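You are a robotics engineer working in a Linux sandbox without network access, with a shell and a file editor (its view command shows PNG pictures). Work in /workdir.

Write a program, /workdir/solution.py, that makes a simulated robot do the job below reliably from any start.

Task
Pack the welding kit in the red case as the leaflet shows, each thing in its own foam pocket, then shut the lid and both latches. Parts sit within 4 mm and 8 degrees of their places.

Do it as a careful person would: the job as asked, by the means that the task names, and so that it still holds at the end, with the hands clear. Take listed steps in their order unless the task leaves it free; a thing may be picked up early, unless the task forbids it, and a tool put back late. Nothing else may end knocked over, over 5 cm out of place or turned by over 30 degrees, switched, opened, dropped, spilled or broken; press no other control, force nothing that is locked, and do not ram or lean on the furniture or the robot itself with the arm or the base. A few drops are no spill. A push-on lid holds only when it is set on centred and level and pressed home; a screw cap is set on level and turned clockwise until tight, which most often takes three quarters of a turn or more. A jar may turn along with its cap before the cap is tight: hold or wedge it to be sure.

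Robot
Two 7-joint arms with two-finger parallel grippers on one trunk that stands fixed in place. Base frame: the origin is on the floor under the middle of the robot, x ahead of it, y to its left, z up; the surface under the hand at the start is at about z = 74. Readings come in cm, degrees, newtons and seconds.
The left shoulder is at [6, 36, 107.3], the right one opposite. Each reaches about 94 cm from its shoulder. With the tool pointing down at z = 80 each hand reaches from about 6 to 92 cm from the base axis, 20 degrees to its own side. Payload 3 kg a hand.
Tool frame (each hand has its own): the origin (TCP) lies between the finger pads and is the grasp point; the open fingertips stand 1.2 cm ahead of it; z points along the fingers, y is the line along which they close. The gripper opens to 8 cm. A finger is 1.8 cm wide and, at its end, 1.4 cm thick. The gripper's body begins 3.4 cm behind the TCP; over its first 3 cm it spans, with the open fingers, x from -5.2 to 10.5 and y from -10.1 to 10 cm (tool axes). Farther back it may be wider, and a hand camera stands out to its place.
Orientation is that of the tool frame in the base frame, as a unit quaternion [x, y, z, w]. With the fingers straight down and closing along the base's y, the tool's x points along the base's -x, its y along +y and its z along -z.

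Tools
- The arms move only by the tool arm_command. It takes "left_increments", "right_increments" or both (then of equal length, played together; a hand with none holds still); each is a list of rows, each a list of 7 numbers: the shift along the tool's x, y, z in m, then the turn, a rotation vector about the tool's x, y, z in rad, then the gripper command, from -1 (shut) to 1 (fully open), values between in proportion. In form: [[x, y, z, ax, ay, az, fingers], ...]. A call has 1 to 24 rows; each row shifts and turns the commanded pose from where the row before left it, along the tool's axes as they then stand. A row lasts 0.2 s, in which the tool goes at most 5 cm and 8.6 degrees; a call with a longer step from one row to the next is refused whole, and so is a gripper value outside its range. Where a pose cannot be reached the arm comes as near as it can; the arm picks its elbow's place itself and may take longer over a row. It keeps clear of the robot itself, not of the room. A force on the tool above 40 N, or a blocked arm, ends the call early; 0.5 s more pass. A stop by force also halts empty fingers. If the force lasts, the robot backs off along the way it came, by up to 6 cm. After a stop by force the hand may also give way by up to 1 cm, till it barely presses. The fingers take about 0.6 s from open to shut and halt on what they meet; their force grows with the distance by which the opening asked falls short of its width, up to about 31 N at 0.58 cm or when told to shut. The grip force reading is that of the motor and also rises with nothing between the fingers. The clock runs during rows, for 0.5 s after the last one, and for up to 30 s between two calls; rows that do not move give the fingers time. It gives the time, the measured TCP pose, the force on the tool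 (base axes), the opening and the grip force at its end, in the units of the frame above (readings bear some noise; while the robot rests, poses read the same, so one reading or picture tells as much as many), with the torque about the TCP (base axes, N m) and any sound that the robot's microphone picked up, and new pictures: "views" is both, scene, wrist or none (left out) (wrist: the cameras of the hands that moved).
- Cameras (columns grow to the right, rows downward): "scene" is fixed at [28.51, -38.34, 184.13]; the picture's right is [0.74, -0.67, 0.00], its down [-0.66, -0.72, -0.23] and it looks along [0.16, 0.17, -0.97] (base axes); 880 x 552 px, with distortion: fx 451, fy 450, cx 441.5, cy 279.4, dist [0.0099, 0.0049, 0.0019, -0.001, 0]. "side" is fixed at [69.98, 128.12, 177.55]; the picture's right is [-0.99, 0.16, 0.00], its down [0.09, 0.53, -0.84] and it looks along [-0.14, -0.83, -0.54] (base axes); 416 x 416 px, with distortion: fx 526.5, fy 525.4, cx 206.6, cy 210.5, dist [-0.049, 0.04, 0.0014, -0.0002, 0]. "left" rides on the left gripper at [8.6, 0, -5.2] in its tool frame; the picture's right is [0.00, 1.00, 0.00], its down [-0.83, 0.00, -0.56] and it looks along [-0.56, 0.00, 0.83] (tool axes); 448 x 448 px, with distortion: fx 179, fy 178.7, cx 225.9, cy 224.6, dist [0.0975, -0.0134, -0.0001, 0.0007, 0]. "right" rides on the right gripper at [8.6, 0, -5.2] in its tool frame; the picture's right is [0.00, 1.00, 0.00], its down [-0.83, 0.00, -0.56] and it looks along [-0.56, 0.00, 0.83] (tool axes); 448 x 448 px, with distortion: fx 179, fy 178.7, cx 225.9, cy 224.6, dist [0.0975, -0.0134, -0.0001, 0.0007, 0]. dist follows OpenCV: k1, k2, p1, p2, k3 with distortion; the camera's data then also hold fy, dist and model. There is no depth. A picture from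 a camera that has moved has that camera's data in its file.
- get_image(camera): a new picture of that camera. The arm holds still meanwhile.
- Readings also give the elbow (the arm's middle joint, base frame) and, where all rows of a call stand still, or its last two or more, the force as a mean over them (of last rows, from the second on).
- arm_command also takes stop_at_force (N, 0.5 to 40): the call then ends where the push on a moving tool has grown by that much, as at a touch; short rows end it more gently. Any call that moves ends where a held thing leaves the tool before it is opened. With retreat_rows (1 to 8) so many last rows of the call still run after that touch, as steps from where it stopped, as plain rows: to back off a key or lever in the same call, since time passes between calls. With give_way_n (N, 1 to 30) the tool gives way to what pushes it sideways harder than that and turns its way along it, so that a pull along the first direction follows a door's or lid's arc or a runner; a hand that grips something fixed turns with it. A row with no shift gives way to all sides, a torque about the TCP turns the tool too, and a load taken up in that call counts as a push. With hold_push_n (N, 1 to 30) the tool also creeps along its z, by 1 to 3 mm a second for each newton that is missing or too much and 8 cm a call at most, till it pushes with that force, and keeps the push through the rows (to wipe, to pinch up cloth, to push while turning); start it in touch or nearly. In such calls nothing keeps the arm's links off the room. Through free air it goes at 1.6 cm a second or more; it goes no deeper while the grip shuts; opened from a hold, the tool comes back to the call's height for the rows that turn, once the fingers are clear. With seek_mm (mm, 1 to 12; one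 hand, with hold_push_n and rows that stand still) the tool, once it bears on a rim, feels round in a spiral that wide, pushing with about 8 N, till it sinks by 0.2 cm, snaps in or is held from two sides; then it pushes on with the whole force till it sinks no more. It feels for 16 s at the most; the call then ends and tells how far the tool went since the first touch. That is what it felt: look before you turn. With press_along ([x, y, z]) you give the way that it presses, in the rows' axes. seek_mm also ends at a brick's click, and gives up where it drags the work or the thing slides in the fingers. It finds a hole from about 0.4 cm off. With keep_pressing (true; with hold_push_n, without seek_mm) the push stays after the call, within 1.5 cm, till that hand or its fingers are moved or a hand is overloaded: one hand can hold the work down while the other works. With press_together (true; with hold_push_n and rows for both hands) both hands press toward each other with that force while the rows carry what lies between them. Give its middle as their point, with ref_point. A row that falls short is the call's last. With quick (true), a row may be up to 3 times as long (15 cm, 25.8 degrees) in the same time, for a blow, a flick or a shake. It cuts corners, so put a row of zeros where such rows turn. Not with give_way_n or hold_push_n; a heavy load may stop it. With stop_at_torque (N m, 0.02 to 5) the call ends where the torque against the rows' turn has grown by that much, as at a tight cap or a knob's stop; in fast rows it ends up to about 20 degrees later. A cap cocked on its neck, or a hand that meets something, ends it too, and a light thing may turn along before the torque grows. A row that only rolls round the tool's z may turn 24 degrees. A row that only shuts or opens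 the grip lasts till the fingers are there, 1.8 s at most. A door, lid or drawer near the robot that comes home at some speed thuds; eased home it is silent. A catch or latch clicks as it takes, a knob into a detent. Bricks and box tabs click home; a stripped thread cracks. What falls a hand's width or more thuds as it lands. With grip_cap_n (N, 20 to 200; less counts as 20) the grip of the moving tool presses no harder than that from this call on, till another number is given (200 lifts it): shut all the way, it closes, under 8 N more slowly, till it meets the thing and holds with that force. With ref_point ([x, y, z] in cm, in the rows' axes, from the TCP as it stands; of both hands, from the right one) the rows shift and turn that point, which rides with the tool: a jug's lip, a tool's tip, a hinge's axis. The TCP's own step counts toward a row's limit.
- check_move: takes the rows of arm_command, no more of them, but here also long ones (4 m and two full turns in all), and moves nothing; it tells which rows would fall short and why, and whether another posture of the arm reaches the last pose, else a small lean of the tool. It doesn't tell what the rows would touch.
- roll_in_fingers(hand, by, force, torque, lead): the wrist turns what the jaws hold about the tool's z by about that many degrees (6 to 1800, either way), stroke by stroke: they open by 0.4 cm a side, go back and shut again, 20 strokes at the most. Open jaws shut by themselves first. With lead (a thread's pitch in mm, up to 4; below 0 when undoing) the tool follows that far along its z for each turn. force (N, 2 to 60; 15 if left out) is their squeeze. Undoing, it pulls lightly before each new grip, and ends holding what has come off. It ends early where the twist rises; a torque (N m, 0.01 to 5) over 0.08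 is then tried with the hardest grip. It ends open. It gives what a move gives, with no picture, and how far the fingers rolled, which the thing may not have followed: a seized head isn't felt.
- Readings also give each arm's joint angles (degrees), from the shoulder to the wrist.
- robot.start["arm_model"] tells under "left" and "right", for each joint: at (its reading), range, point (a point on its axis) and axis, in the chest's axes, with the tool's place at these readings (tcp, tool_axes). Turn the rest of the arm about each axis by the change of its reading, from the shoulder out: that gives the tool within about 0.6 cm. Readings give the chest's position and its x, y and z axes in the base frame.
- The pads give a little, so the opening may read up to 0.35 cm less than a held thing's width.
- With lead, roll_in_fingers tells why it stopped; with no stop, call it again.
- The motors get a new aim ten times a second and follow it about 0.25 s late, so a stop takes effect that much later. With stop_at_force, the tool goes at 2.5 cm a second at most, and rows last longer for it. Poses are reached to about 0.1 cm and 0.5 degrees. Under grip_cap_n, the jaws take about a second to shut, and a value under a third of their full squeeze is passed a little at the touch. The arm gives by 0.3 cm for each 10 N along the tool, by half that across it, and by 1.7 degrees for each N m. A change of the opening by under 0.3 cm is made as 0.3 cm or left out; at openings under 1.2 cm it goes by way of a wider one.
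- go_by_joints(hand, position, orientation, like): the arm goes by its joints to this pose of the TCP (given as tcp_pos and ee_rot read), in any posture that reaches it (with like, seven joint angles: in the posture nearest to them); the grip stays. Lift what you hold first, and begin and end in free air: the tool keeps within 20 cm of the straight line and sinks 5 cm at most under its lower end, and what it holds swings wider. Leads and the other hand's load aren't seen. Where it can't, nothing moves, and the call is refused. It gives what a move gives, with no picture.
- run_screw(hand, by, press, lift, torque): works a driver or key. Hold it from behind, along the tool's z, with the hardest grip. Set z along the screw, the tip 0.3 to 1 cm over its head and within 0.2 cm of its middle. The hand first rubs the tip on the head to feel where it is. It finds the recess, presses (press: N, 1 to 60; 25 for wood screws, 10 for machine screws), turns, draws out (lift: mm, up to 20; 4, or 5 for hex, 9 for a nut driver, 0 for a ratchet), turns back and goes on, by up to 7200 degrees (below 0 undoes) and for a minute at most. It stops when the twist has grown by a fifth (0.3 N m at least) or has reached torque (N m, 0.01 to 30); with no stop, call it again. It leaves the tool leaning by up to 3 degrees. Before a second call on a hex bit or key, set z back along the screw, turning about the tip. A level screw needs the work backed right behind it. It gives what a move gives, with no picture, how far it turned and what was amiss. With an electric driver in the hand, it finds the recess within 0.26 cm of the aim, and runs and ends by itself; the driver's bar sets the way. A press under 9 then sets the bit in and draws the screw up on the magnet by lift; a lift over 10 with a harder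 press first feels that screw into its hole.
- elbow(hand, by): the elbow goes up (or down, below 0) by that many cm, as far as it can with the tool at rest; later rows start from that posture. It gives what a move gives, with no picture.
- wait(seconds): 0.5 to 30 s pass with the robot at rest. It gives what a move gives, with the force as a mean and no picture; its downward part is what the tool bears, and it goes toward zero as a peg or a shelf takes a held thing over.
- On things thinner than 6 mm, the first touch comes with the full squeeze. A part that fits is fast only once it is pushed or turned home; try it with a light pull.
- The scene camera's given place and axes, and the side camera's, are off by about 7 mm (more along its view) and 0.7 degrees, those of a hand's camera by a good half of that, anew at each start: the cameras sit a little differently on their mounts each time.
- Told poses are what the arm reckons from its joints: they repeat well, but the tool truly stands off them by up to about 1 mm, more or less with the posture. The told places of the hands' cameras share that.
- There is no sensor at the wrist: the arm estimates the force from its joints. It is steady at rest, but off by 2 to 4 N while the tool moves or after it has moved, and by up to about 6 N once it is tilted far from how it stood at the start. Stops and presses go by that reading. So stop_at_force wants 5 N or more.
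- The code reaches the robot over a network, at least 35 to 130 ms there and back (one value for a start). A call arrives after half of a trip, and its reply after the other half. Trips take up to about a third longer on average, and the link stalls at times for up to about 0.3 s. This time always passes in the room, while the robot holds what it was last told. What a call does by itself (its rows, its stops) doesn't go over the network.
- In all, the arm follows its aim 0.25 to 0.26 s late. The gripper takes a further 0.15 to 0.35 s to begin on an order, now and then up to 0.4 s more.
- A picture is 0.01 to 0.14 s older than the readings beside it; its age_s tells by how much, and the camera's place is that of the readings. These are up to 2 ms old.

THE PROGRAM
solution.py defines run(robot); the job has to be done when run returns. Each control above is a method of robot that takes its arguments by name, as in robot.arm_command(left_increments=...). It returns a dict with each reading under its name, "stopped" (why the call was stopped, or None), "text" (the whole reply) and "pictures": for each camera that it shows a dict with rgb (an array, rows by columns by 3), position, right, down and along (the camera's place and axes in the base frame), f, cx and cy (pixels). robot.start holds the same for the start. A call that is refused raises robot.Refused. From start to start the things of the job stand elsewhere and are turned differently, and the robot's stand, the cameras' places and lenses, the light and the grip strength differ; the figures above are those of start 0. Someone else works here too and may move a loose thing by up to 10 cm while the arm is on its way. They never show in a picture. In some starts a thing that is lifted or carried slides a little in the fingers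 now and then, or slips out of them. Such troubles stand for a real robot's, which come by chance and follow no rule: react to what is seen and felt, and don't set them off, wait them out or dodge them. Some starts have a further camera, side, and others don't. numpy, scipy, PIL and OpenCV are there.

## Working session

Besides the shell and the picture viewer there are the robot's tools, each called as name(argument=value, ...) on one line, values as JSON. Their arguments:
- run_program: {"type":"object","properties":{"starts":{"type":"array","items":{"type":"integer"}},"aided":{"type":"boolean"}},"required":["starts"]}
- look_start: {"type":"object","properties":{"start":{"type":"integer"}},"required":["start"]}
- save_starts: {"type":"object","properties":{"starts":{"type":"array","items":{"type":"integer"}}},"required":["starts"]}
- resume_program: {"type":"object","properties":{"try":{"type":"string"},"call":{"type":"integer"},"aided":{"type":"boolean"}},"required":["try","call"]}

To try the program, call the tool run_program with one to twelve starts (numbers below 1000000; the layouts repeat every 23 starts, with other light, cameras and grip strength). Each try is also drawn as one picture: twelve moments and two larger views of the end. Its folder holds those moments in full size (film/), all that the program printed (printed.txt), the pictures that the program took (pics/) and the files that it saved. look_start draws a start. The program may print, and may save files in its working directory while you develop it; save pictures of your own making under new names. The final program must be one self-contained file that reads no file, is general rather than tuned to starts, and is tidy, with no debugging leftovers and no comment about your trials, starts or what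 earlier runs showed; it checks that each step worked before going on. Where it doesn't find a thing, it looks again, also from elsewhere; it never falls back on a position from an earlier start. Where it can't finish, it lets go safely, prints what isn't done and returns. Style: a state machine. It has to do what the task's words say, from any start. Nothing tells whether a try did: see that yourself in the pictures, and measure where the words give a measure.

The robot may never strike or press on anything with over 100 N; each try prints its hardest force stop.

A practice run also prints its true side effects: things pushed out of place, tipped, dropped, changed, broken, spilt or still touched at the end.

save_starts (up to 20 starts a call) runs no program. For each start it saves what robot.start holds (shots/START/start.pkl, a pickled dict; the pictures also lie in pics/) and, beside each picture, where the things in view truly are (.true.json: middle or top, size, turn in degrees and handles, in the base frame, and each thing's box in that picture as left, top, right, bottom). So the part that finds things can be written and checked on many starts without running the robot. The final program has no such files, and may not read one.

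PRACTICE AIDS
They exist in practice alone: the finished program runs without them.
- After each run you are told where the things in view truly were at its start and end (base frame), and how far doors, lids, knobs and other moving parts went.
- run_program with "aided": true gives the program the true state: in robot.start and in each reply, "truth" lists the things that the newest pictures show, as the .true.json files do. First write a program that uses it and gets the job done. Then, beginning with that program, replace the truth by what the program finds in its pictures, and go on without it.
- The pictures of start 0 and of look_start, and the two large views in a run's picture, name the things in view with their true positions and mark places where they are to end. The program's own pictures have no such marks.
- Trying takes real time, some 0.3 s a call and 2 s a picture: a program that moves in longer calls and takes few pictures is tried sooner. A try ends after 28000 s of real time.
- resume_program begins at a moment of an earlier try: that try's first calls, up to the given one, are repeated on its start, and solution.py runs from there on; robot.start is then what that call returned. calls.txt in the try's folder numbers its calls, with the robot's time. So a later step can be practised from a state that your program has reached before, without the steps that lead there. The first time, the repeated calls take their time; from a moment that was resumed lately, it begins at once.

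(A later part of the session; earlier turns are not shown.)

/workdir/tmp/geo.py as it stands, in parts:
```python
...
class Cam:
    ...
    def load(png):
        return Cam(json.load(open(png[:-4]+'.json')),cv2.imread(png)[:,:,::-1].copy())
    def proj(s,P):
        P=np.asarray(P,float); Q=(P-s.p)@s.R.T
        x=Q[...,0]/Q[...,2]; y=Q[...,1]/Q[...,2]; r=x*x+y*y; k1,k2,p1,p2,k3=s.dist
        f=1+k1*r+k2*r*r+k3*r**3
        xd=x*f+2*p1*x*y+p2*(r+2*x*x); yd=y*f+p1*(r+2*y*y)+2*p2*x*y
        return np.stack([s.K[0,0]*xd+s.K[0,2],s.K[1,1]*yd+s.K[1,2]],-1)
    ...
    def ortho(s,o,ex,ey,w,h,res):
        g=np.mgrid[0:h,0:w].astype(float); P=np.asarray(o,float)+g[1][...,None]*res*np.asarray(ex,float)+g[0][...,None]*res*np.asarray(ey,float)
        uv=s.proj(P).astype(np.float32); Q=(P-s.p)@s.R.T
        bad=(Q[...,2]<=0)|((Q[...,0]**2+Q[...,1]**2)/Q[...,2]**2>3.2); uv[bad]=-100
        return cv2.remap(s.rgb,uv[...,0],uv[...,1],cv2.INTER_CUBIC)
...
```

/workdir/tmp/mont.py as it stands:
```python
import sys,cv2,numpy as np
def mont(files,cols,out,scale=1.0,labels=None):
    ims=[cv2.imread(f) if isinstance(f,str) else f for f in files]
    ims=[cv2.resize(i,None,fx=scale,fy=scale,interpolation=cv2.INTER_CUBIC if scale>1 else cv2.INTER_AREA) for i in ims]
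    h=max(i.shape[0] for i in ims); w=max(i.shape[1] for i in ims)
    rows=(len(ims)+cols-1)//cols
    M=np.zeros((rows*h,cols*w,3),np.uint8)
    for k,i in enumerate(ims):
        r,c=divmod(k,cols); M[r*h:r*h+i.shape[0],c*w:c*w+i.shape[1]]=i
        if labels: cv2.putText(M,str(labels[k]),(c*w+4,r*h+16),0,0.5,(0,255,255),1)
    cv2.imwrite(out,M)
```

```bash
cd /workdir; head -22 runs/005_start12/printed.txt; python3 -c "
import sys,glob; sys.path.insert(0,'tmp')
from mont import *
f=sorted(glob.glob('runs/005_start12/pics/*_right.png'))[1:]
print(f)
mont(f[:12],4,'tmp/a.png',labels=[x[-13:] for x in f])
g=f[12:]+sorted(glob.glob('runs/005_start12/pics/*_left.png'))[1:]
mont(g,4,'tmp/b.png',labels=[x[-13:] for x in g])"
```

```text
t2.0 left [44.98, 45.02, 114.97] [0.0, 1.0, -0.001, 0.001] F [0.1, -0.7, -1.5] w 8.0 0.0 q [-1.5, -29.1, -9.7, 135.6, -4.8, 73.2, -8.6]  
t3.4 right [44.99, -25.0, 109.93] [0.002, 1.0, 0.001, 0.003] F [0.0, -0.3, -0.8] w 8.0 0.0 q [9.7, -26.6, 5.5, 141.4, 2.7, 64.9, 13.7]  
foam [52.48, -8.0, 97.12] None q [15.8, 16.1, 13.1, 110.8, 6.3, 71.7, 25.9]
foam [49.65, -18.06, 87.71] None q [11.2, 12.4, 9.5, 132.4, 4.5, 49.5, 17.6]
foam [49.57, -0.05, 87.67] None q [23.2, 24.9, 14.9, 114.2, 3.1, 53.7, 35.1]
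foam [52.73, 0.06, 88.77] None q [26.8, 21.9, 11.1, 118.6, -6.2, 40.0, 41.7]
foam [52.49, -18.0, 88.78] None q [13.9, 9.2, 7.0, 137.9, -1.8, 32.8, 22.4]
foam [45.1, -7.33, 94.39] None q [17.6, 0.4, 18.7, 138.8, -0.5, 41.1, -53.5]
foam [45.02, -7.84, 94.45] stopped in row 11 (right hand): the arm was blocked (forearm on something outside); the commanded pose is now the measured one q [-53.6, 34.8, 90.5, 136.7, -45.8, 53.7, -93.7]
foam [44.78, -7.69, 94.7] stopped in row 2 (right hand): the arm was blocked (forearm on something outside); the commanded pose is now the measured one q [-54.2, 31.9, 91.3, 137.3, -43.5, 52.0, -97.8]
t20.7 right [44.61, -9.82, 96.67] [0.948, -0.319, 0.01, 0.002] F [1.0, -0.1, -1.2] w 8.0 0.1 q [-64.9, 29.0, 100.2, 139.6, -38.5, 52.4, -80.5] stopped in row 5 (right hand): the arm was blocked (forearm on something outside); the commanded pose is now the measured one 
welder [44.56, -9.97, 96.71] stopped in row 2 (right hand): the arm was blocked; the commanded pose is now the measured one q [-65.1, 28.8, 100.3, 139.6, -38.3, 52.7, -79.9]
welder [44.79, -10.31, 96.63] stopped in row 2 (right hand): the arm was blocked (forearm on something outside); the commanded pose is now the measured one q [-65.3, 28.5, 100.0, 139.5, -38.0, 52.7, -78.9]
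welder [44.77, -10.44, 96.58] stopped in row 2 (right hand): the arm was blocked; the commanded pose is now the measured one q [-65.7, 28.4, 100.3, 139.7, -37.9, 52.7, -78.1]
welder [44.54, -10.44, 96.61] stopped in row 2 (right hand): the arm was blocked (forearm on something outside); the commanded pose is now the measured one q [-67.1, 26.1, 101.7, 140.2, -35.9, 51.6, -81.5]
tape [35.24, -24.93, 84.38] None q [-90.6, 8.3, 106.2, 160.6, -4.8, 38.8, 21.1]
marker [59.21, -33.0, 84.39] None q [-124.9, -33.8, 128.3, 124.5, 38.8, 46.0, -23.4]
t33.3 right [54.95, -37.88, 110.04] [0.001, 1.0, -0.002, 0.001] F [-0.6, -0.9, -0.4] w 8.0 0.0 q [-67.5, -23.6, 59.1, 126.1, 21.5, 67.8, -19.0]  
key [63.74, -35.04, 103.25] stopped in row 4 (right hand): the arm was blocked; the commanded pose is now the measured one q [-66.1, 15.5, 70.6, 117.8, -18.9, 55.0, 14.7]
t36.9 right [55.01, -25.17, 125.14] [0.0, 0.976, 0.002, 0.216] F [-0.8, -1.0, -1.9] w 8.0 0.0 q [-47.8, -40.2, 46.5, 123.7, 33.2, 62.4, -12.0]  
t39.5 right [72.0, -10.01, 114.96] [0.0, 0.996, -0.003, 0.087] F [-0.3, -1.1, -0.6] w 8.0 0.2 q [-112.4, -38.2, 114.5, 77.4, 33.2, 75.5, 4.7]  
t40.5 right [75.93, -2.08, 111.89] [0.002, 0.992, 0.002, 0.13] F [-1.0, -0.9, 0.3] w 8.0 0.1 q [-119.3, -49.7, 119.6, 62.1, 39.0, 73.6, 11.2]  
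['runs/005_start12/pics/003_right.png', 'runs/005_start12/pics/004_right.png', 'runs/005_start12/pics/006_right.png', 'runs/005_start12/pics/007_right.png', 'runs/005_start12/pics/008_right.png', 'runs/005_start12/pics/009_right.png', 'runs/005_start12/pics/011_right.png', 'runs/005_start12/pics/012_right.png', 'runs/005_start12/pics/015_right.png', 'runs/005_start12/pics/016_right.png', 'runs/005_start12/pics/017_right.png', 'runs/005_start12/pics/018_right.png', 'runs/005_start12/pics/020_right.png', 'runs/005_start12/pics/021_right.png', 'runs/005_start12/pics/024_right.png', 'runs/005_start12/pics/027_right.png', 'runs/005_start12/pics/028_right.png', 'runs/005_start12/pics/029_right.png']
```

View /workdir/tmp/a.png

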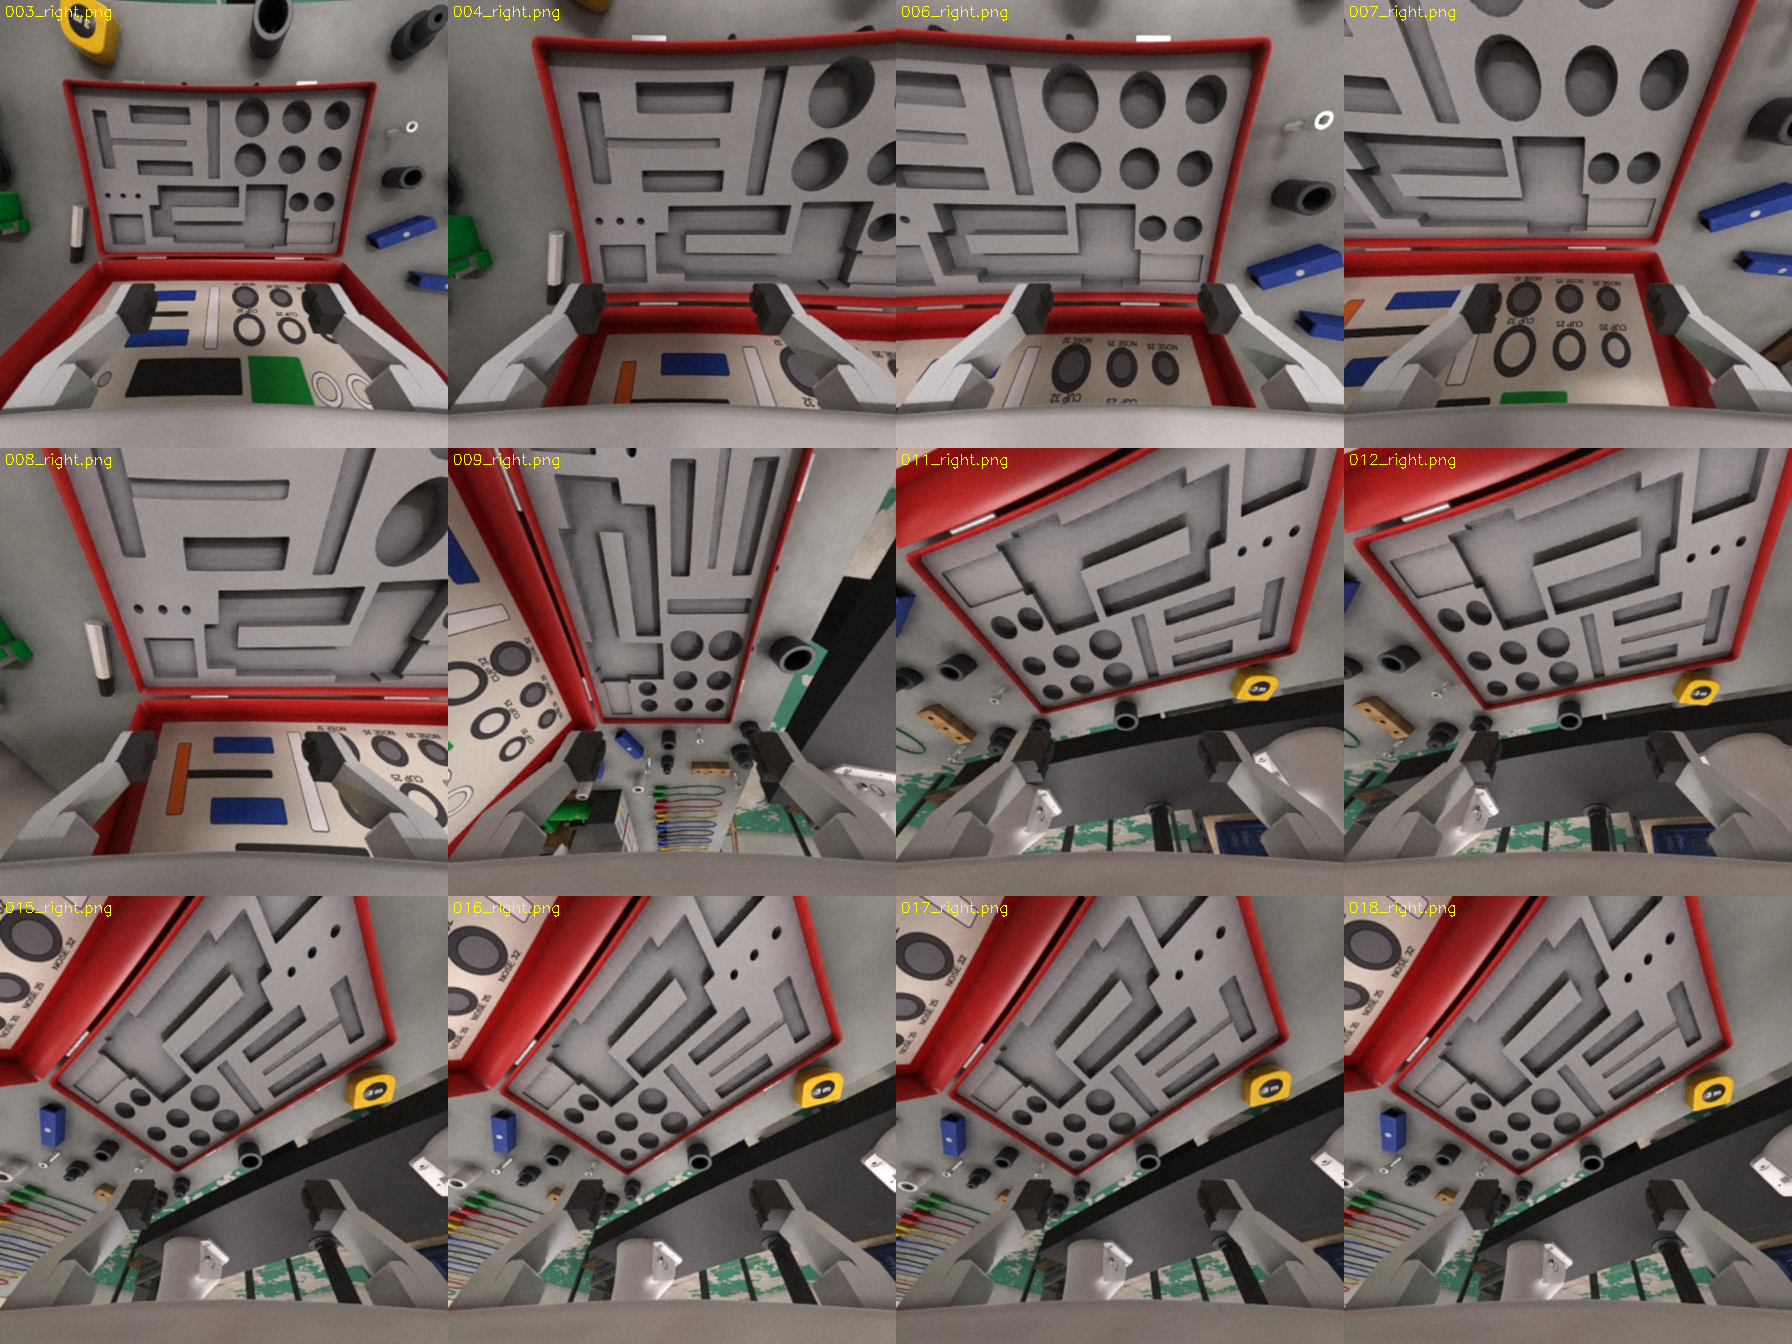

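View /workdir/tmp/b.png

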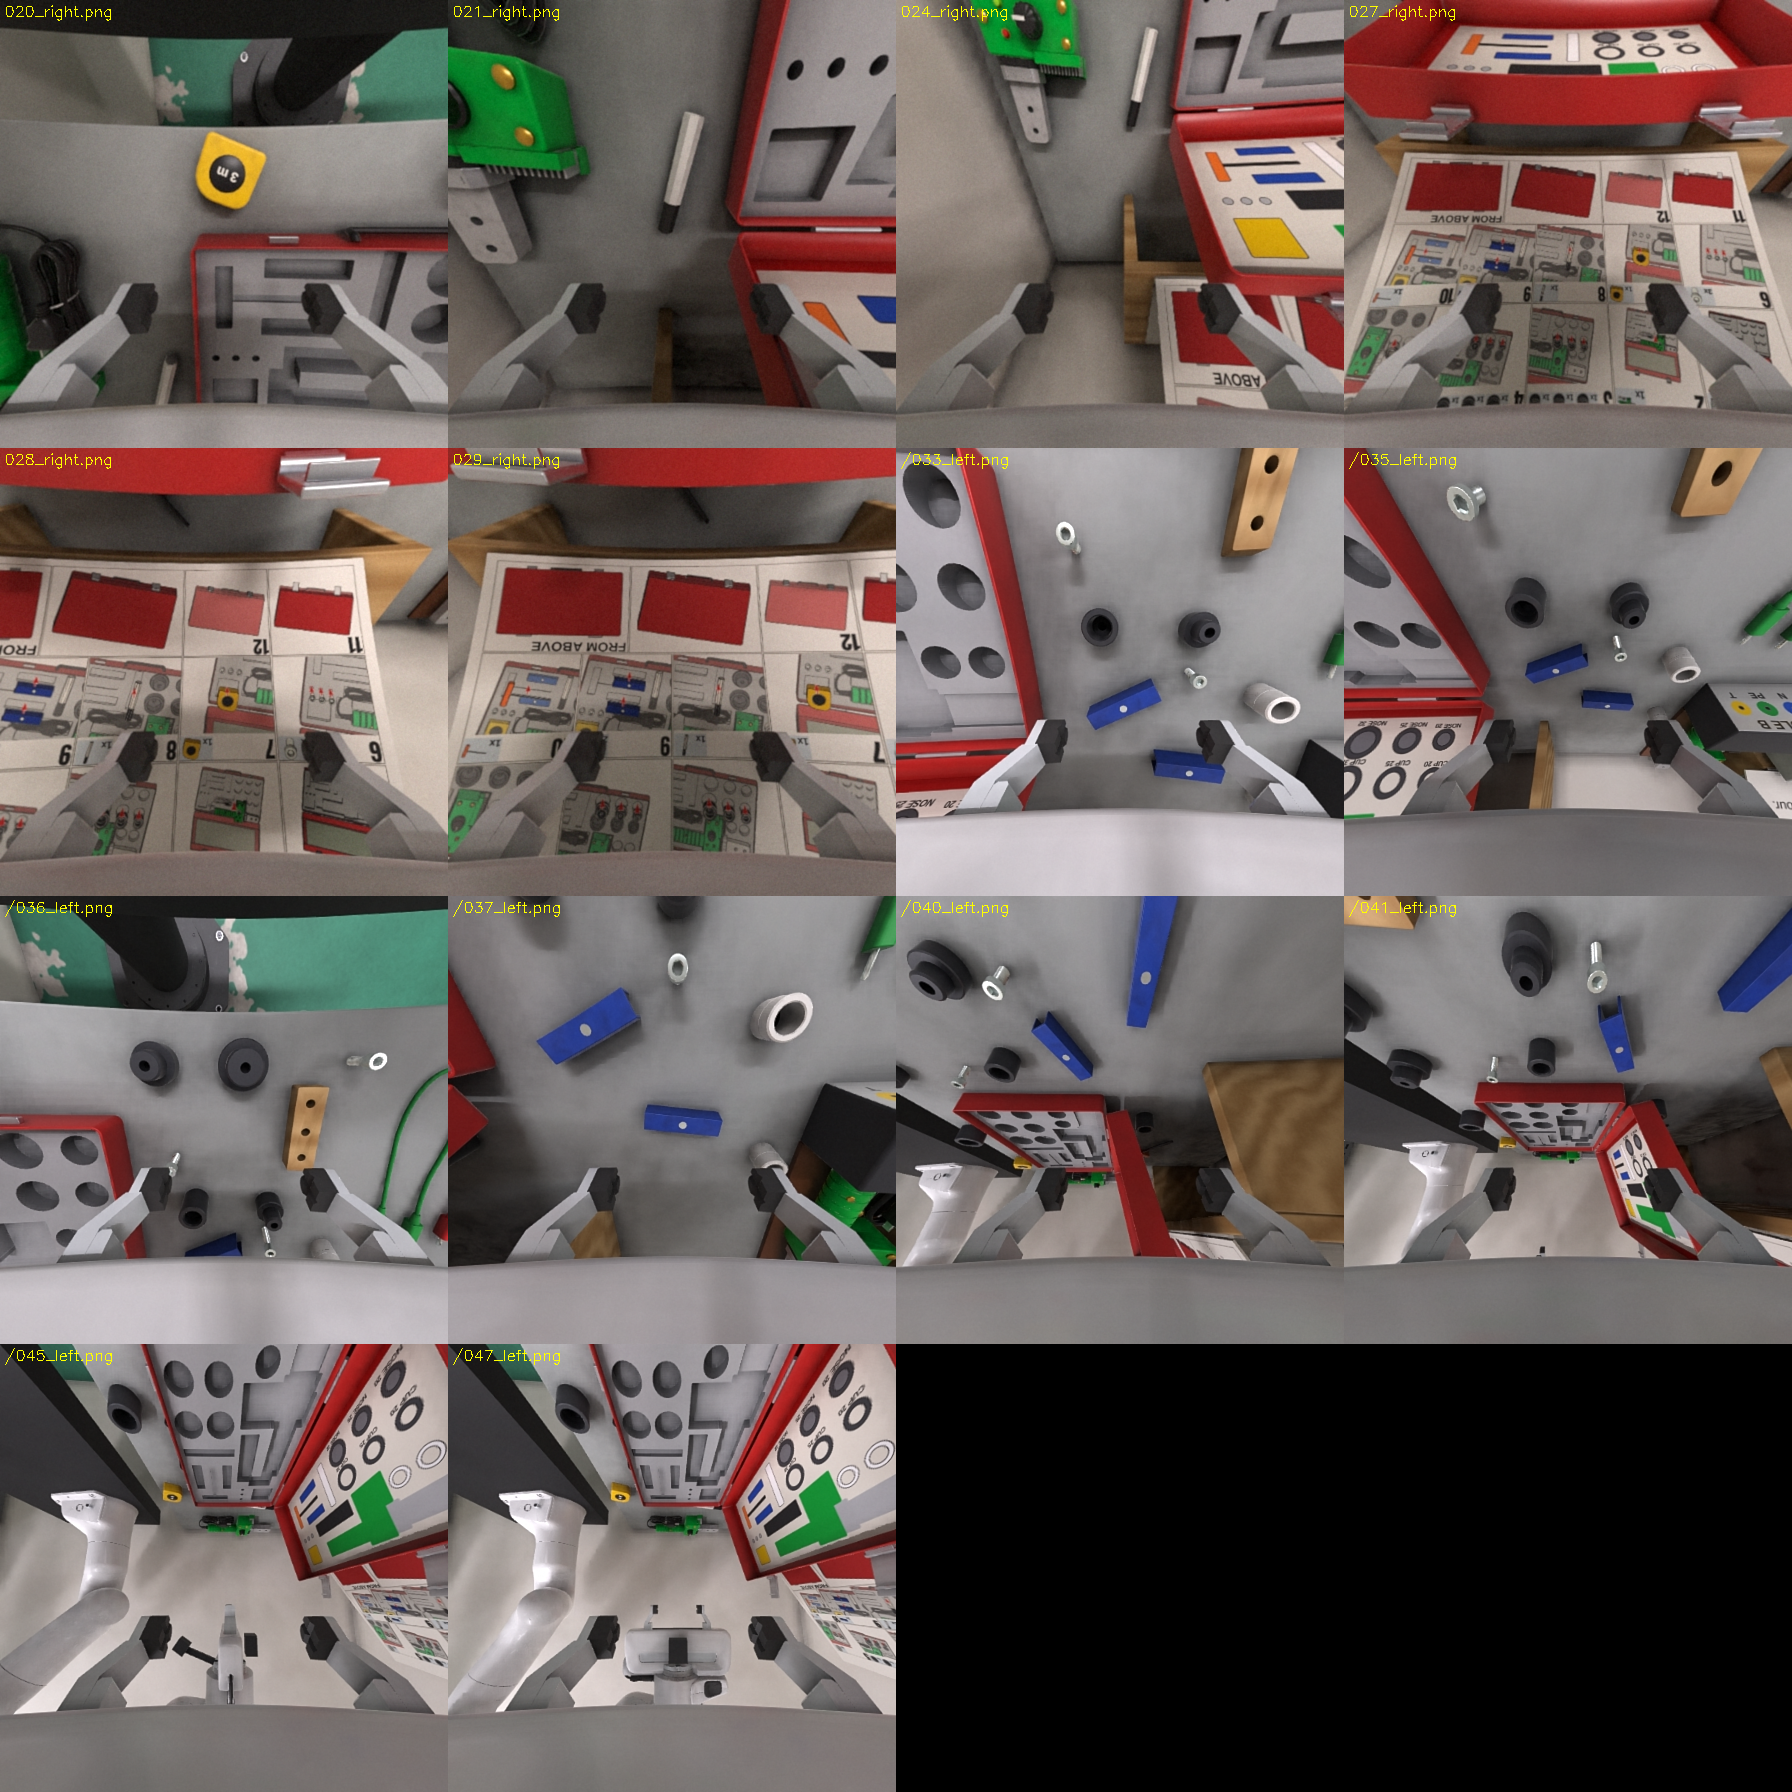

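```bash
cd /workdir; cat > tmp/t1.py <<'E'
import sys; sys.path.insert(0,'/workdir/tmp')
from geo import *; from mont import *
a=Cam.load('runs/005_start12/pics/045_left.png'); b=Cam.load('runs/005_start12/pics/047_left.png')
ims=[]
for c in (a,b):
    o=c.ortho([45-16,-15,108+22],[1,0,0],[0,0,-1],640,520,0.05)[:,:,::-1].copy()
    for k in range(-15,16,5): cv2.line(o,(320+k*20,0),(320+k*20,520),(0,255,255),1); cv2.putText(o,str(k),(320+k*20,515),0,.4,(0,0,255))
    for k in range(0,21,5): cv2.line(o,(0,440-k*20),(640,440-k*20),(0,255,255),1); cv2.putText(o,str(k),(0,440-k*20),0,.4,(0,0,255))
    ims.append(o)
mont(ims,2,'tmp/a.png')
E
python3 tmp/t1.py
```

```text
(no output)
```

View /workdir/tmp/a.png

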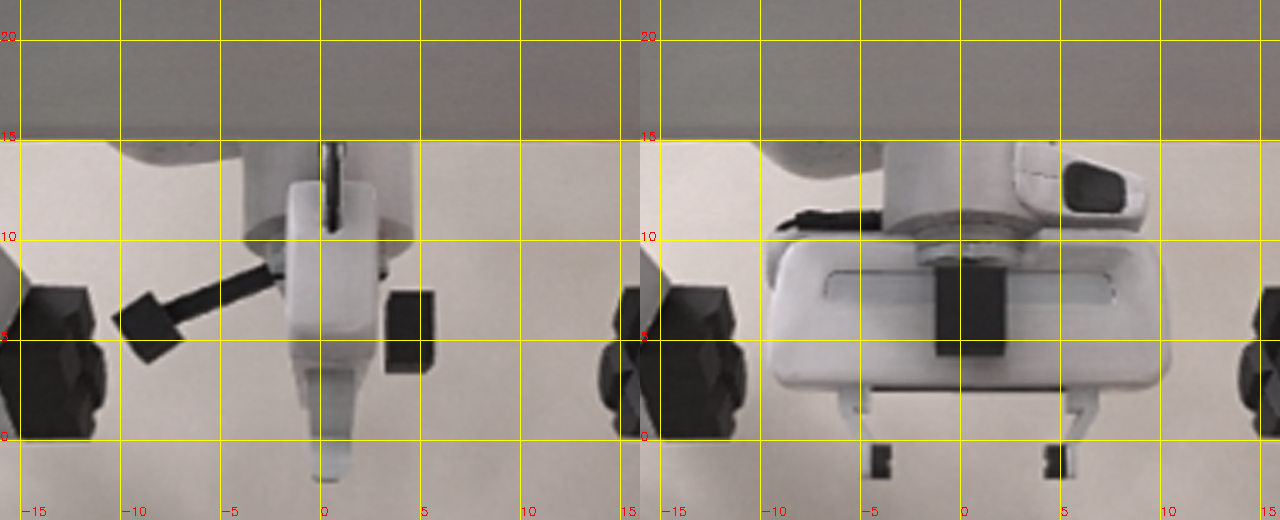

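```bash
cd /workdir; cat > tmp/t2.py <<'E'
import sys; sys.path.insert(0,'/workdir/tmp')
from geo import *; from mont import *
from scipy.optimize import minimize
from scipy.spatial.transform import Rotation as Rot
ids=['003','004','006','007','008','009','011','015']
cams=[Cam.load(f'runs/005_start12/pics/{i}_right.png') for i in ids]
import copy
def corr(c,v):
    d=copy.copy(c); d.p=c.p+c.R.T@v[:3]; d.R=Rot.from_rotvec(np.radians(v[3:6])).as_matrix()@c.R; return d
def edges(c,s):
    g=cv2.GaussianBlur(c.rgb.astype(np.float32).mean(2),(0,0),s); g=np.log(g+10)
    e=np.hypot(cv2.Sobel(g,-1,1,0),cv2.Sobel(g,-1,0,1)); e=np.sqrt(e); e[278:]=np.nan; e[:3]=np.nan;e[:,:3]=np.nan;e[:,-3:]=np.nan
    return e
v=np.array([0,0,0,0,0,0,76.5])
for s in (2.5,1.0):
    E=[edges(c,s) for c in cams]
    g=np.mgrid[36:57:0.15,-26:10:0.15]
    def f(v):
        P=np.stack([g[0],g[1],np.full_like(g[0],v[6])],-1); S=[]
        for c,e in zip(cams,E):
            uv=corr(c,v).proj(P).astype(np.float32); S.append(cv2.remap(e,uv[...,0],uv[...,1],cv2.INTER_LINEAR,borderValue=np.nan))
        t=0
        for i in range(len(S)):
            for j in range(i):
                m=np.isfinite(S[i])&np.isfinite(S[j])
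                if m.sum()>3000: t+=np.corrcoef(S[i][m],S[j][m])[0,1]
        return -t
    r=minimize(f,v,method='Powell',options=dict(xtol=1e-2,ftol=1e-4)); v=r.x; print(r.fun,v.round(3))
np.save('tmp/v12r.npy',v)
E
time python3 tmp/t2.py
```

```text
-22.291003468999214 [-2.2600e-01  7.0000e-03  2.0500e-01  1.9100e-01 -1.0800e-01 -8.4000e-02
  7.6043e+01]
-22.5560713949137 [-1.9800e-01 -9.0000e-03  1.7100e-01  2.2500e-01 -4.8000e-02 -5.9000e-02
  7.6143e+01]
real	0m28.479s
user	0m26.374s
sys	0m1.967s
```

```bash
cd /workdir; cat >> tmp/geo.py <<'E'
import copy
from scipy.spatial.transform import Rotation as Rot
def corr(c,v):
    d=copy.copy(c); d.p=c.p+c.R.T@v[:3]; d.R=Rot.from_rotvec(np.radians(v[3:6])).as_matrix()@c.R; return d
def grid(o,x0,y0,dx,dy,ppc,step=2):
    o=o.copy(); H,W=o.shape[:2]
    for k in range(-200,200,step):
        u=int(round((k-x0)*dx*ppc)); w=int(round((k-y0)*dy*ppc))
        if 0<=u<W: cv2.line(o,(u,0),(u,8),(0,255,255),1); cv2.putText(o,str(k),(u-8,22),0,.45,(0,255,255))
        if 0<=w<H: cv2.line(o,(0,w),(8,w),(0,255,255),1); cv2.putText(o,str(k),(10,w+4),0,.45,(0,255,255))
    return o
E
cat > tmp/t3.py <<'E'
import sys; sys.path.insert(0,'/workdir/tmp')
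from geo import *; from mont import *
v=np.load('tmp/v12r.npy')
ids=['003','004','006','007','008','009','011','015']
cams=[corr(Cam.load(f'runs/005_start12/pics/{i}_right.png'),v) for i in ids]
S=[];W=[]
for c in cams:
    c.rgb=c.rgb.astype(np.float32); c.rgb[278:]=0
    o=c.ortho([60,13,v[6]],[0,-1,0],[-1,0,0],1680,1160,0.025)
    g=np.mgrid[0:1160,0:1680]*0.025; P=np.stack([60-g[0],13-g[1],np.full_like(g[0],v[6])],-1)
    d=np.linalg.norm(P-c.p,axis=-1); w=((c.p[2]-v[6])/d**3)**3*(cv2.erode((o.min(2)>0).astype(np.uint8),np.ones((15,15))))
    S.append(o*w[...,None]);W.append(w)
o=sum(S)/(sum(W)[...,None]+1e-30)
o=np.clip((o-40)*1.8,0,255).astype(np.uint8)[:,:,::-1]
cv2.imwrite('tmp/a.png',grid(o,13,60,-1,-1,40))
E
python3 tmp/t3.py
```

```text
(no output)
```

View /workdir/tmp/a.png

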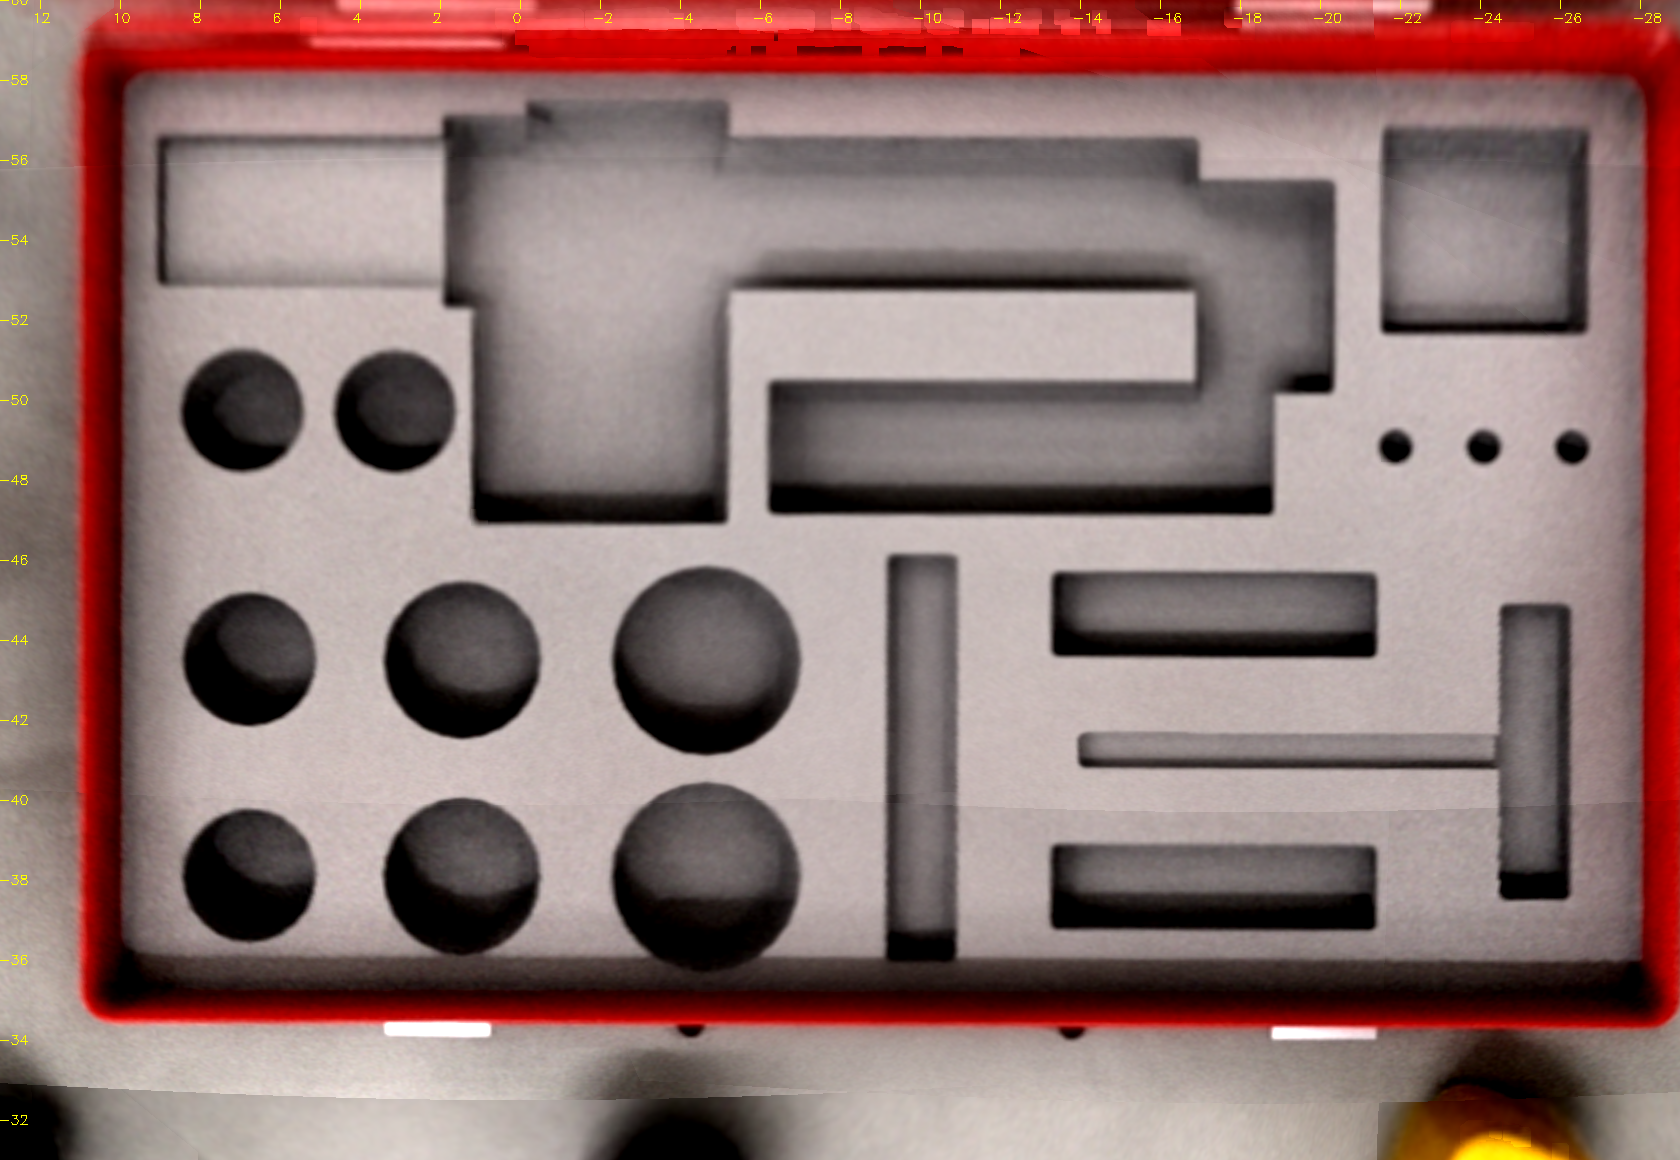

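```bash
cd /workdir; cat > tmp/foamfit.py <<'E'
import sys; sys.path.insert(0,'/workdir/tmp')
from geo import *; from mont import *
from scipy.optimize import least_squares
from scipy.ndimage import map_coordinates
def px(a,b): return np.array([60-b/40-46.7,13-a/40+9.1])
circ=[(242,410,61),(395,410,61),(249,658,66.5),(462,659,78),(706,659,94),(249,874,66.5),(462,875,78),(706,875,94),(1395,446,17),(1483,446,17),(1572,447,17)]
C0=np.array([[*px(a,b),r/40] for a,b,r in circ])
def rect(a,b,c,d): return [(a,c),(b,c),(b,d),(a,d)]
polys=[rect(887,958,553,961),rect(1052,1377,572,656),rect(1051,1376,845,929),rect(1381,1588,127,333),
 [(1499,603),(1570,603),(1570,899),(1499,899),(1499,768),(1077,768),(1077,732),(1499,732)],
 [(158,135),(443,135),(443,115),(526,115),(526,100),(728,100),(728,138),(1198,138),(1198,180),(1335,180),(1335,393),(1274,393),(1274,514),(768,514),(768,381),(1197,381),(1197,290),(728,290),(728,522),(472,522),(472,307),(443,307),(443,285),(158,285)]]
segs=[]
for k,p in enumerate(polys):
    q=[px(*a) for a in p]
    for i in range(len(q)):
        a,b=q[i],q[(i+1)%len(q)]; t=(b-a)/np.linalg.norm(b-a); segs.append((k,a,b,np.array([t[1],-t[0]])))
def samples(C,off):
    P=[];N=[];I=[]
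    for i,(x,y,r) in enumerate(C):
        n=max(10,int(r*20)); a=np.arange(n)*2*np.pi/n; d=np.c_[np.cos(a),np.sin(a)]
        P.append([x,y]+r*d);N.append(d);I+=[i]*n
    for i,(k,a,b,n) in enumerate(segs):
        L=np.linalg.norm(b-a)
        if L<0.45: continue
        m=max(1,int((L-.5)/.3)); t=(np.linspace(.25,L-.25,m) if m>1 else np.array([L/2]))/L
        P.append(a+t[:,None]*(b-a)+n*off[i]);N.append(np.tile(n,(m,1)));I+=[100+i]*m
    return np.vstack(P),np.vstack(N),np.array(I)
def world(P,pose):
    c,s=np.cos(np.radians(pose[3])),np.sin(np.radians(pose[3]))
    return np.c_[pose[0]+c*P[:,0]-s*P[:,1],pose[1]+s*P[:,0]+c*P[:,1],np.full(len(P),pose[2])]
if __name__=='__main__':
    print('normal check',segs[0][1],segs[0][2],segs[0][3])
    ids=['003','004','006','007','008','009','011','015']
    cams=[Cam.load(f'runs/005_start12/pics/{i}_right.png') for i in ids]+[Cam.load(f'runs/004_start12/pics/{i}_right.png') for i in ('014','015','017')]
    G=[cv2.GaussianBlur(c.rgb.astype(np.float32).mean(2),(0,0),.6) for c in cams]
    v=np.load('tmp/v12r.npy'); nc=len(C0)*3; ns=len(segs); n=len(cams)
    x=np.r_[v[:6],46.7,-9.1,v[6],0,np.zeros(nc+ns),np.zeros(6*n)]
    def un(x): return x[:6],x[6:10],C0+x[10:10+nc].reshape(-1,3),x[10+nc:10+nc+ns],x[10+nc+ns:].reshape(-1,6)
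    for it,rng in enumerate((3,2,1.5)):
        v,pose,C,off,pv=un(x); P,N,I=samples(C0,np.zeros(ns)); 
        def pts(C,off):
            Q=P.copy()
            for i in range(len(C)): m=I==i; Q[m]=C[i,:2]+N[m]*C[i,2]
            m=I>=100; Q[m]+=N[m]*off[I[m]-100][:,None]; return Q
        Q=pts(C,off); M=[]
        for c,g,w in zip(cams,G,pv):
            c=corr(corr(c,v),w); W=world(Q,pose); uv=c.proj(W); T=np.c_[-N[:,1],N[:,0]]
            t=c.proj(world(Q+T*.01,pose))-uv; t/=np.linalg.norm(t,axis=1)[:,None]; nn=np.c_[t[:,1],-t[:,0]]
            nn*=np.sign(((c.proj(world(Q+N*.01,pose))-uv)*nn).sum(1))[:,None]
            s=np.arange(-rng-.75,rng+.76,.25); pr=0
            for o in(-1,0,1): S=uv[:,None]+s[None,:,None]*nn[:,None]+o*t[:,None]; pr=pr+map_coordinates(g,[S[...,1],S[...,0]],order=3)/3
            d=pr[:,4:]-pr[:,:-4]; sc=s[2:-2]; k=d[:,1:-1].argmax(1)+1; r=np.arange(len(k)); a,b,e=d[r,k-1],d[r,k],d[r,k+1]
            ok=(b>a)&(b>e)&(b>3)&(uv[:,1]<275)&(uv.min(1)>6)&(uv[:,0]<442)&((W-c.p)@c.R[2]>3)
            pos=sc[k]+.25*.5*(a-e)/(a-2*b+e-1e-9); M.append((ok,(uv+pos[:,None]*nn)[ok],nn[ok]))
        def res(x):
            v,pose,C,off,pv=un(x); Q=pts(C,off); out=[]
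            for c,(ok,m,nn),w in zip(cams,M,pv): out.append(((corr(corr(c,v),w).proj(world(Q[ok],pose))-m)*nn).sum(1)/.3)
            return np.concatenate(out+[x[10:10+nc+ns]/.2,(pv/[.02,.02,.02,.03,.03,.03]).ravel()*3])
        r=least_squares(res,x,loss='soft_l1'); x=r.x; print(it,sum(m[0].sum() for m in M),np.median(abs(r.fun))*.3,x[:10].round(3))
    v,pose,C,off,pv=un(x); print(pv.round(3)); print(C.round(3))
    for (k,a,b,nn),o in zip(segs,off): print(k,(a+nn*o).round(2),(b+nn*o).round(2),round(o,3))
    np.save('tmp/v12r2.npy',x[:10])
E
time python3 tmp/foamfit.py
```

```text
normal check [-0.525 -0.075] [-0.525 -1.85 ] [-1. -0.]
0 4839 0.16963518538704764 [-1.8500e-01 -6.5000e-02  1.5200e-01  3.4600e-01 -4.7000e-02 -3.1000e-02
  4.6799e+01 -9.1230e+00  7.6183e+01 -1.9700e-01]
1 6024 0.20620839855680126 [-1.7700e-01 -1.0400e-01  1.4300e-01  4.2600e-01 -4.5000e-02 -4.2000e-02
  4.6737e+01 -9.1460e+00  7.6174e+01 -2.3800e-01]
2 6069 0.20698404555191327 [-1.8200e-01 -1.1300e-01  1.1900e-01  4.7100e-01 -5.6000e-02 -5.6000e-02
  4.6723e+01 -9.1490e+00  7.6207e+01 -2.2800e-01]
[[-0.    -0.03  -0.012 -0.013  0.136  0.003]
 [ 0.006  0.013  0.058  0.005 -0.006  0.002]
 [-0.     0.007  0.012  0.009  0.006  0.103]
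 [-0.025  0.023 -0.004  0.003  0.032 -0.008]
 [-0.002  0.025  0.004  0.003  0.001 -0.004]
 [ 0.014 -0.199  0.111  0.305 -0.005 -0.005]
 [ 0.     0.05  -0.036  0.013 -0.018 -0.003]
 [-0.008  0.001 -0.022 -0.003  0.005  0.004]
 [ 0.003 -0.009 -0.005 -0.01  -0.003  0.155]
 [ 0.007 -0.081 -0.003 -0.016 -0.006 -0.181]
 [-0.006 -0.022  0.061 -0.013 -0.004 -0.001]]
[[  2.929  16.095   1.502]
 [  2.933  12.288   1.499]
 [ -3.281  15.878   1.637]
 [ -3.273  10.574   1.936]
 [ -3.263   4.478   2.338]
 [ -8.673  15.858   1.634]
 [ -8.665  10.561   1.936]
 [ -8.65    4.468   2.337]
 [  2.149 -12.708   0.388]
 [  2.147 -14.906   0.39 ]
 [  2.148 -17.106   0.394]]
0 [-0.98 -0.08] [-0.98 -1.85] 0.457
0 [-0.53 -1.4 ] [-10.73  -1.4 ] 0.454
0 [-10.43  -1.85] [-10.43  -0.08] 0.299
0 [-10.73  -0.37] [-0.53 -0.37] 0.299
1 [-1.22 -4.2 ] [ -1.22 -12.32] 0.217
1 [ -1.   -11.97] [ -3.1  -11.97] 0.359
1 [ -2.73 -12.32] [-2.73 -4.2 ] 0.375
1 [-3.1  -4.53] [-1.   -4.53] 0.331
2 [-8.02 -4.17] [ -8.02 -12.3 ] 0.199
2 [ -7.83 -11.95] [ -9.93 -11.95] 0.354
2 [ -9.47 -12.3 ] [-9.47 -4.17] 0.459
2 [-9.93 -4.5 ] [-7.83 -4.5 ] 0.326
3 [  9.45 -12.42] [  9.45 -17.6 ] 0.676
3 [ 10.12 -16.96] [  4.97 -16.96] 0.644
3 [  5.27 -17.6 ] [  5.27 -12.42] 0.292
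3 [  4.97 -12.68] [ 10.12 -12.68] 0.256
4 [ -2.13 -15.38] [ -2.13 -17.15] 0.352
4 [ -1.78 -16.72] [ -9.18 -16.72] 0.429
4 [ -8.78 -17.15] [ -8.78 -15.38] 0.391
4 [ -9.18 -15.57] [ -5.9  -15.57] 0.193
4 [ -5.65 -15.38] [-5.65 -4.83] 0.249
4 [-5.9  -5.13] [-5.   -5.13] 0.305
4 [-5.18 -4.83] [ -5.18 -15.38] 0.184
4 [ -5.   -15.55] [ -1.78 -15.55] 0.179
5 [ 9.54 18.15] [ 9.54 11.02] 0.388
5 [ 9.92 10.51] [10.42 10.51] 0.518
5 [10.88 11.02] [10.88  8.95] -0.46
5 [10.42  8.95] [10.8   8.95] -0.0
5 [10.98  8.95] [10.98  3.9 ] -0.182
5 [10.8   4.25] [9.85 4.25] 0.352
5 [9.55 3.9 ] [ 9.55 -7.85] 0.301
5 [ 9.85 -7.55] [ 8.8  -7.55] 0.304
5 [ 8.58 -7.85] [  8.58 -11.28] 0.217
5 [  8.8  -10.85] [  3.47 -10.85] 0.426
5 [  3.91 -11.28] [ 3.91 -9.75] 0.438
5 [ 3.47 -9.4 ] [ 0.45 -9.4 ] 0.353
5 [ 0.78 -9.75] [0.78 2.9 ] 0.334
5 [0.45 2.48] [3.77 2.48] 0.417
5 [3.22 2.9 ] [ 3.22 -7.83] 0.559
5 [ 3.77 -8.02] [ 6.05 -8.02] 0.194
5 [ 6.35 -7.83] [6.35 3.9 ] 0.305
5 [6.05 4.35] [0.25 4.35] 0.447
5 [0.55 3.9 ] [ 0.55 10.3 ] 0.298
5 [0.25 9.88] [5.62 9.88] 0.422
5 [ 6.02 10.3 ] [ 6.02 11.02] 0.396
5 [ 5.62 10.84] [ 6.17 10.84] 0.19
5 [ 6.36 11.02] [ 6.36 18.15] 0.18
5 [ 6.17 17.94] [ 9.92 17.94] 0.205
real	0m15.930s
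user	0m24.726s
sys	0m0.360s
```

```bash
cd /workdir; sed -i 's/np.array(\[t\[1\],-t\[0\]\])/np.array([-t[1],t[0]])/' tmp/foamfit.py; time python3 tmp/foamfit.py
```

```text
normal check [-0.525 -0.075] [-0.525 -1.85 ] [1. 0.]
0 8939 0.10161181543265817 [-1.6200e-01 -4.4000e-02  1.5600e-01  2.7000e-01 -8.0000e-03 -5.0000e-03
  4.6679e+01 -9.0870e+00  7.6170e+01 -1.8000e-01]
1 8937 0.10044229085616098 [-1.6200e-01 -4.5000e-02  1.5500e-01  2.7100e-01 -1.0000e-02 -2.0000e-03
  4.6679e+01 -9.0840e+00  7.6171e+01 -1.7800e-01]
2 8933 0.10071146811468007 [-1.6200e-01 -4.4000e-02  1.5500e-01  2.6900e-01 -9.0000e-03 -1.0000e-03
  4.6679e+01 -9.0840e+00  7.6171e+01 -1.7700e-01]
[[ 0.001 -0.016  0.031 -0.032  0.045 -0.007]
 [ 0.     0.002  0.022 -0.001  0.012 -0.017]
 [ 0.011 -0.006 -0.001 -0.012 -0.003  0.014]
 [-0.004  0.006 -0.01   0.002 -0.003 -0.008]
 [-0.014  0.01  -0.019  0.003  0.015 -0.022]
 [-0.009 -0.003  0.006  0.006 -0.015  0.024]
 [ 0.003  0.042 -0.036  0.033  0.006  0.032]
 [ 0.     0.008 -0.044  0.022 -0.005  0.018]
 [ 0.002 -0.027  0.008 -0.005 -0.053  0.12 ]
 [ 0.004  0.002 -0.003  0.001 -0.063 -0.011]
 [-0.    -0.018  0.014 -0.007  0.01  -0.015]]
[[  2.979  16.057   1.502]
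 [  2.982  12.246   1.501]
 [ -3.233  15.852   1.638]
 [ -3.227  10.54    1.939]
 [ -3.222   4.434   2.341]
 [ -8.634  15.836   1.635]
 [ -8.632  10.535   1.94 ]
 [ -8.625   4.432   2.345]
 [  2.185 -12.783   0.387]
 [  2.185 -14.988   0.389]
 [  2.185 -17.193   0.394]]
0 [-0.54 -0.08] [-0.54 -1.85] -0.016
0 [-0.53 -1.85] [-10.73  -1.85] 0.004
0 [-10.71  -1.85] [-10.71  -0.08] -0.015
0 [-10.73  -0.08] [-0.53 -0.08] -0.002
1 [-0.96 -4.2 ] [ -0.96 -12.32] 0.044
1 [ -1.   -12.34] [ -3.1  -12.34] 0.011
1 [ -3.08 -12.32] [-3.08 -4.2 ] -0.016
1 [-3.1  -4.21] [-1.   -4.21] -0.01
2 [-7.75 -4.17] [ -7.75 -12.3 ] 0.07
2 [ -7.83 -12.33] [ -9.93 -12.33] 0.034
2 [ -9.88 -12.3 ] [-9.88 -4.17] -0.047
2 [-9.93 -4.21] [-7.83 -4.21] -0.03
3 [ 10.18 -12.42] [ 10.18 -17.6 ] 0.053
3 [ 10.12 -17.58] [  4.97 -17.58] -0.018
3 [  5.01 -17.6 ] [  5.01 -12.42] -0.031
3 [  4.97 -12.4 ] [ 10.12 -12.4 ] 0.024
4 [ -1.74 -15.38] [ -1.74 -17.15] 0.035
4 [ -1.78 -17.16] [ -9.18 -17.16] 0.011
4 [ -9.09 -17.15] [ -9.09 -15.38] -0.08
4 [ -9.18 -15.39] [ -5.9  -15.39] -0.011
4 [ -5.88 -15.38] [-5.88 -4.83] -0.024
4 [-5.9  -4.87] [-5.   -4.87] -0.048
4 [-4.99 -4.83] [ -4.99 -15.38] 0.012
4 [ -5.   -15.39] [ -1.78 -15.39] -0.012
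5 [ 9.9  18.15] [ 9.9  11.02] -0.025
5 [ 9.92 11.08] [10.42 11.08] 0.053
5 [10.41 11.02] [10.41  8.95] -0.015
5 [10.42  8.95] [10.8   8.95] -0.0
5 [10.81  8.95] [10.81  3.9 ] 0.011
5 [10.8  3.9] [9.85 3.9 ] -0.003
5 [9.92 3.9 ] [ 9.92 -7.85] 0.067
5 [ 9.85 -7.86] [ 8.8  -7.86] 0.01
5 [ 8.86 -7.85] [  8.86 -11.28] 0.065
5 [  8.8  -11.26] [  3.47 -11.26] -0.011
5 [  3.51 -11.28] [ 3.51 -9.75] -0.037
5 [ 3.47 -9.76] [ 0.45 -9.76] 0.008
5 [ 0.46 -9.75] [0.46 2.9 ] -0.005
5 [0.45 2.91] [3.77 2.91] 0.009
5 [3.81 2.9 ] [ 3.81 -7.83] 0.033
5 [ 3.77 -7.78] [ 6.05 -7.78] 0.042
5 [ 6.05 -7.83] [6.05 3.9 ] -0.004
5 [6.05 3.9 ] [0.25 3.9 ] -0.004
5 [0.19 3.9 ] [ 0.19 10.3 ] 0.06
5 [ 0.25 10.33] [ 5.62 10.33] 0.031
5 [ 5.56 10.3 ] [ 5.56 11.02] 0.06
5 [ 5.62 11.06] [ 6.17 11.06] 0.035
5 [ 6.07 11.02] [ 6.07 18.15] 0.109
5 [ 6.17 18.22] [ 9.92 18.22] 0.073
real	0m9.489s
user	0m13.550s
sys	0m0.275s
```

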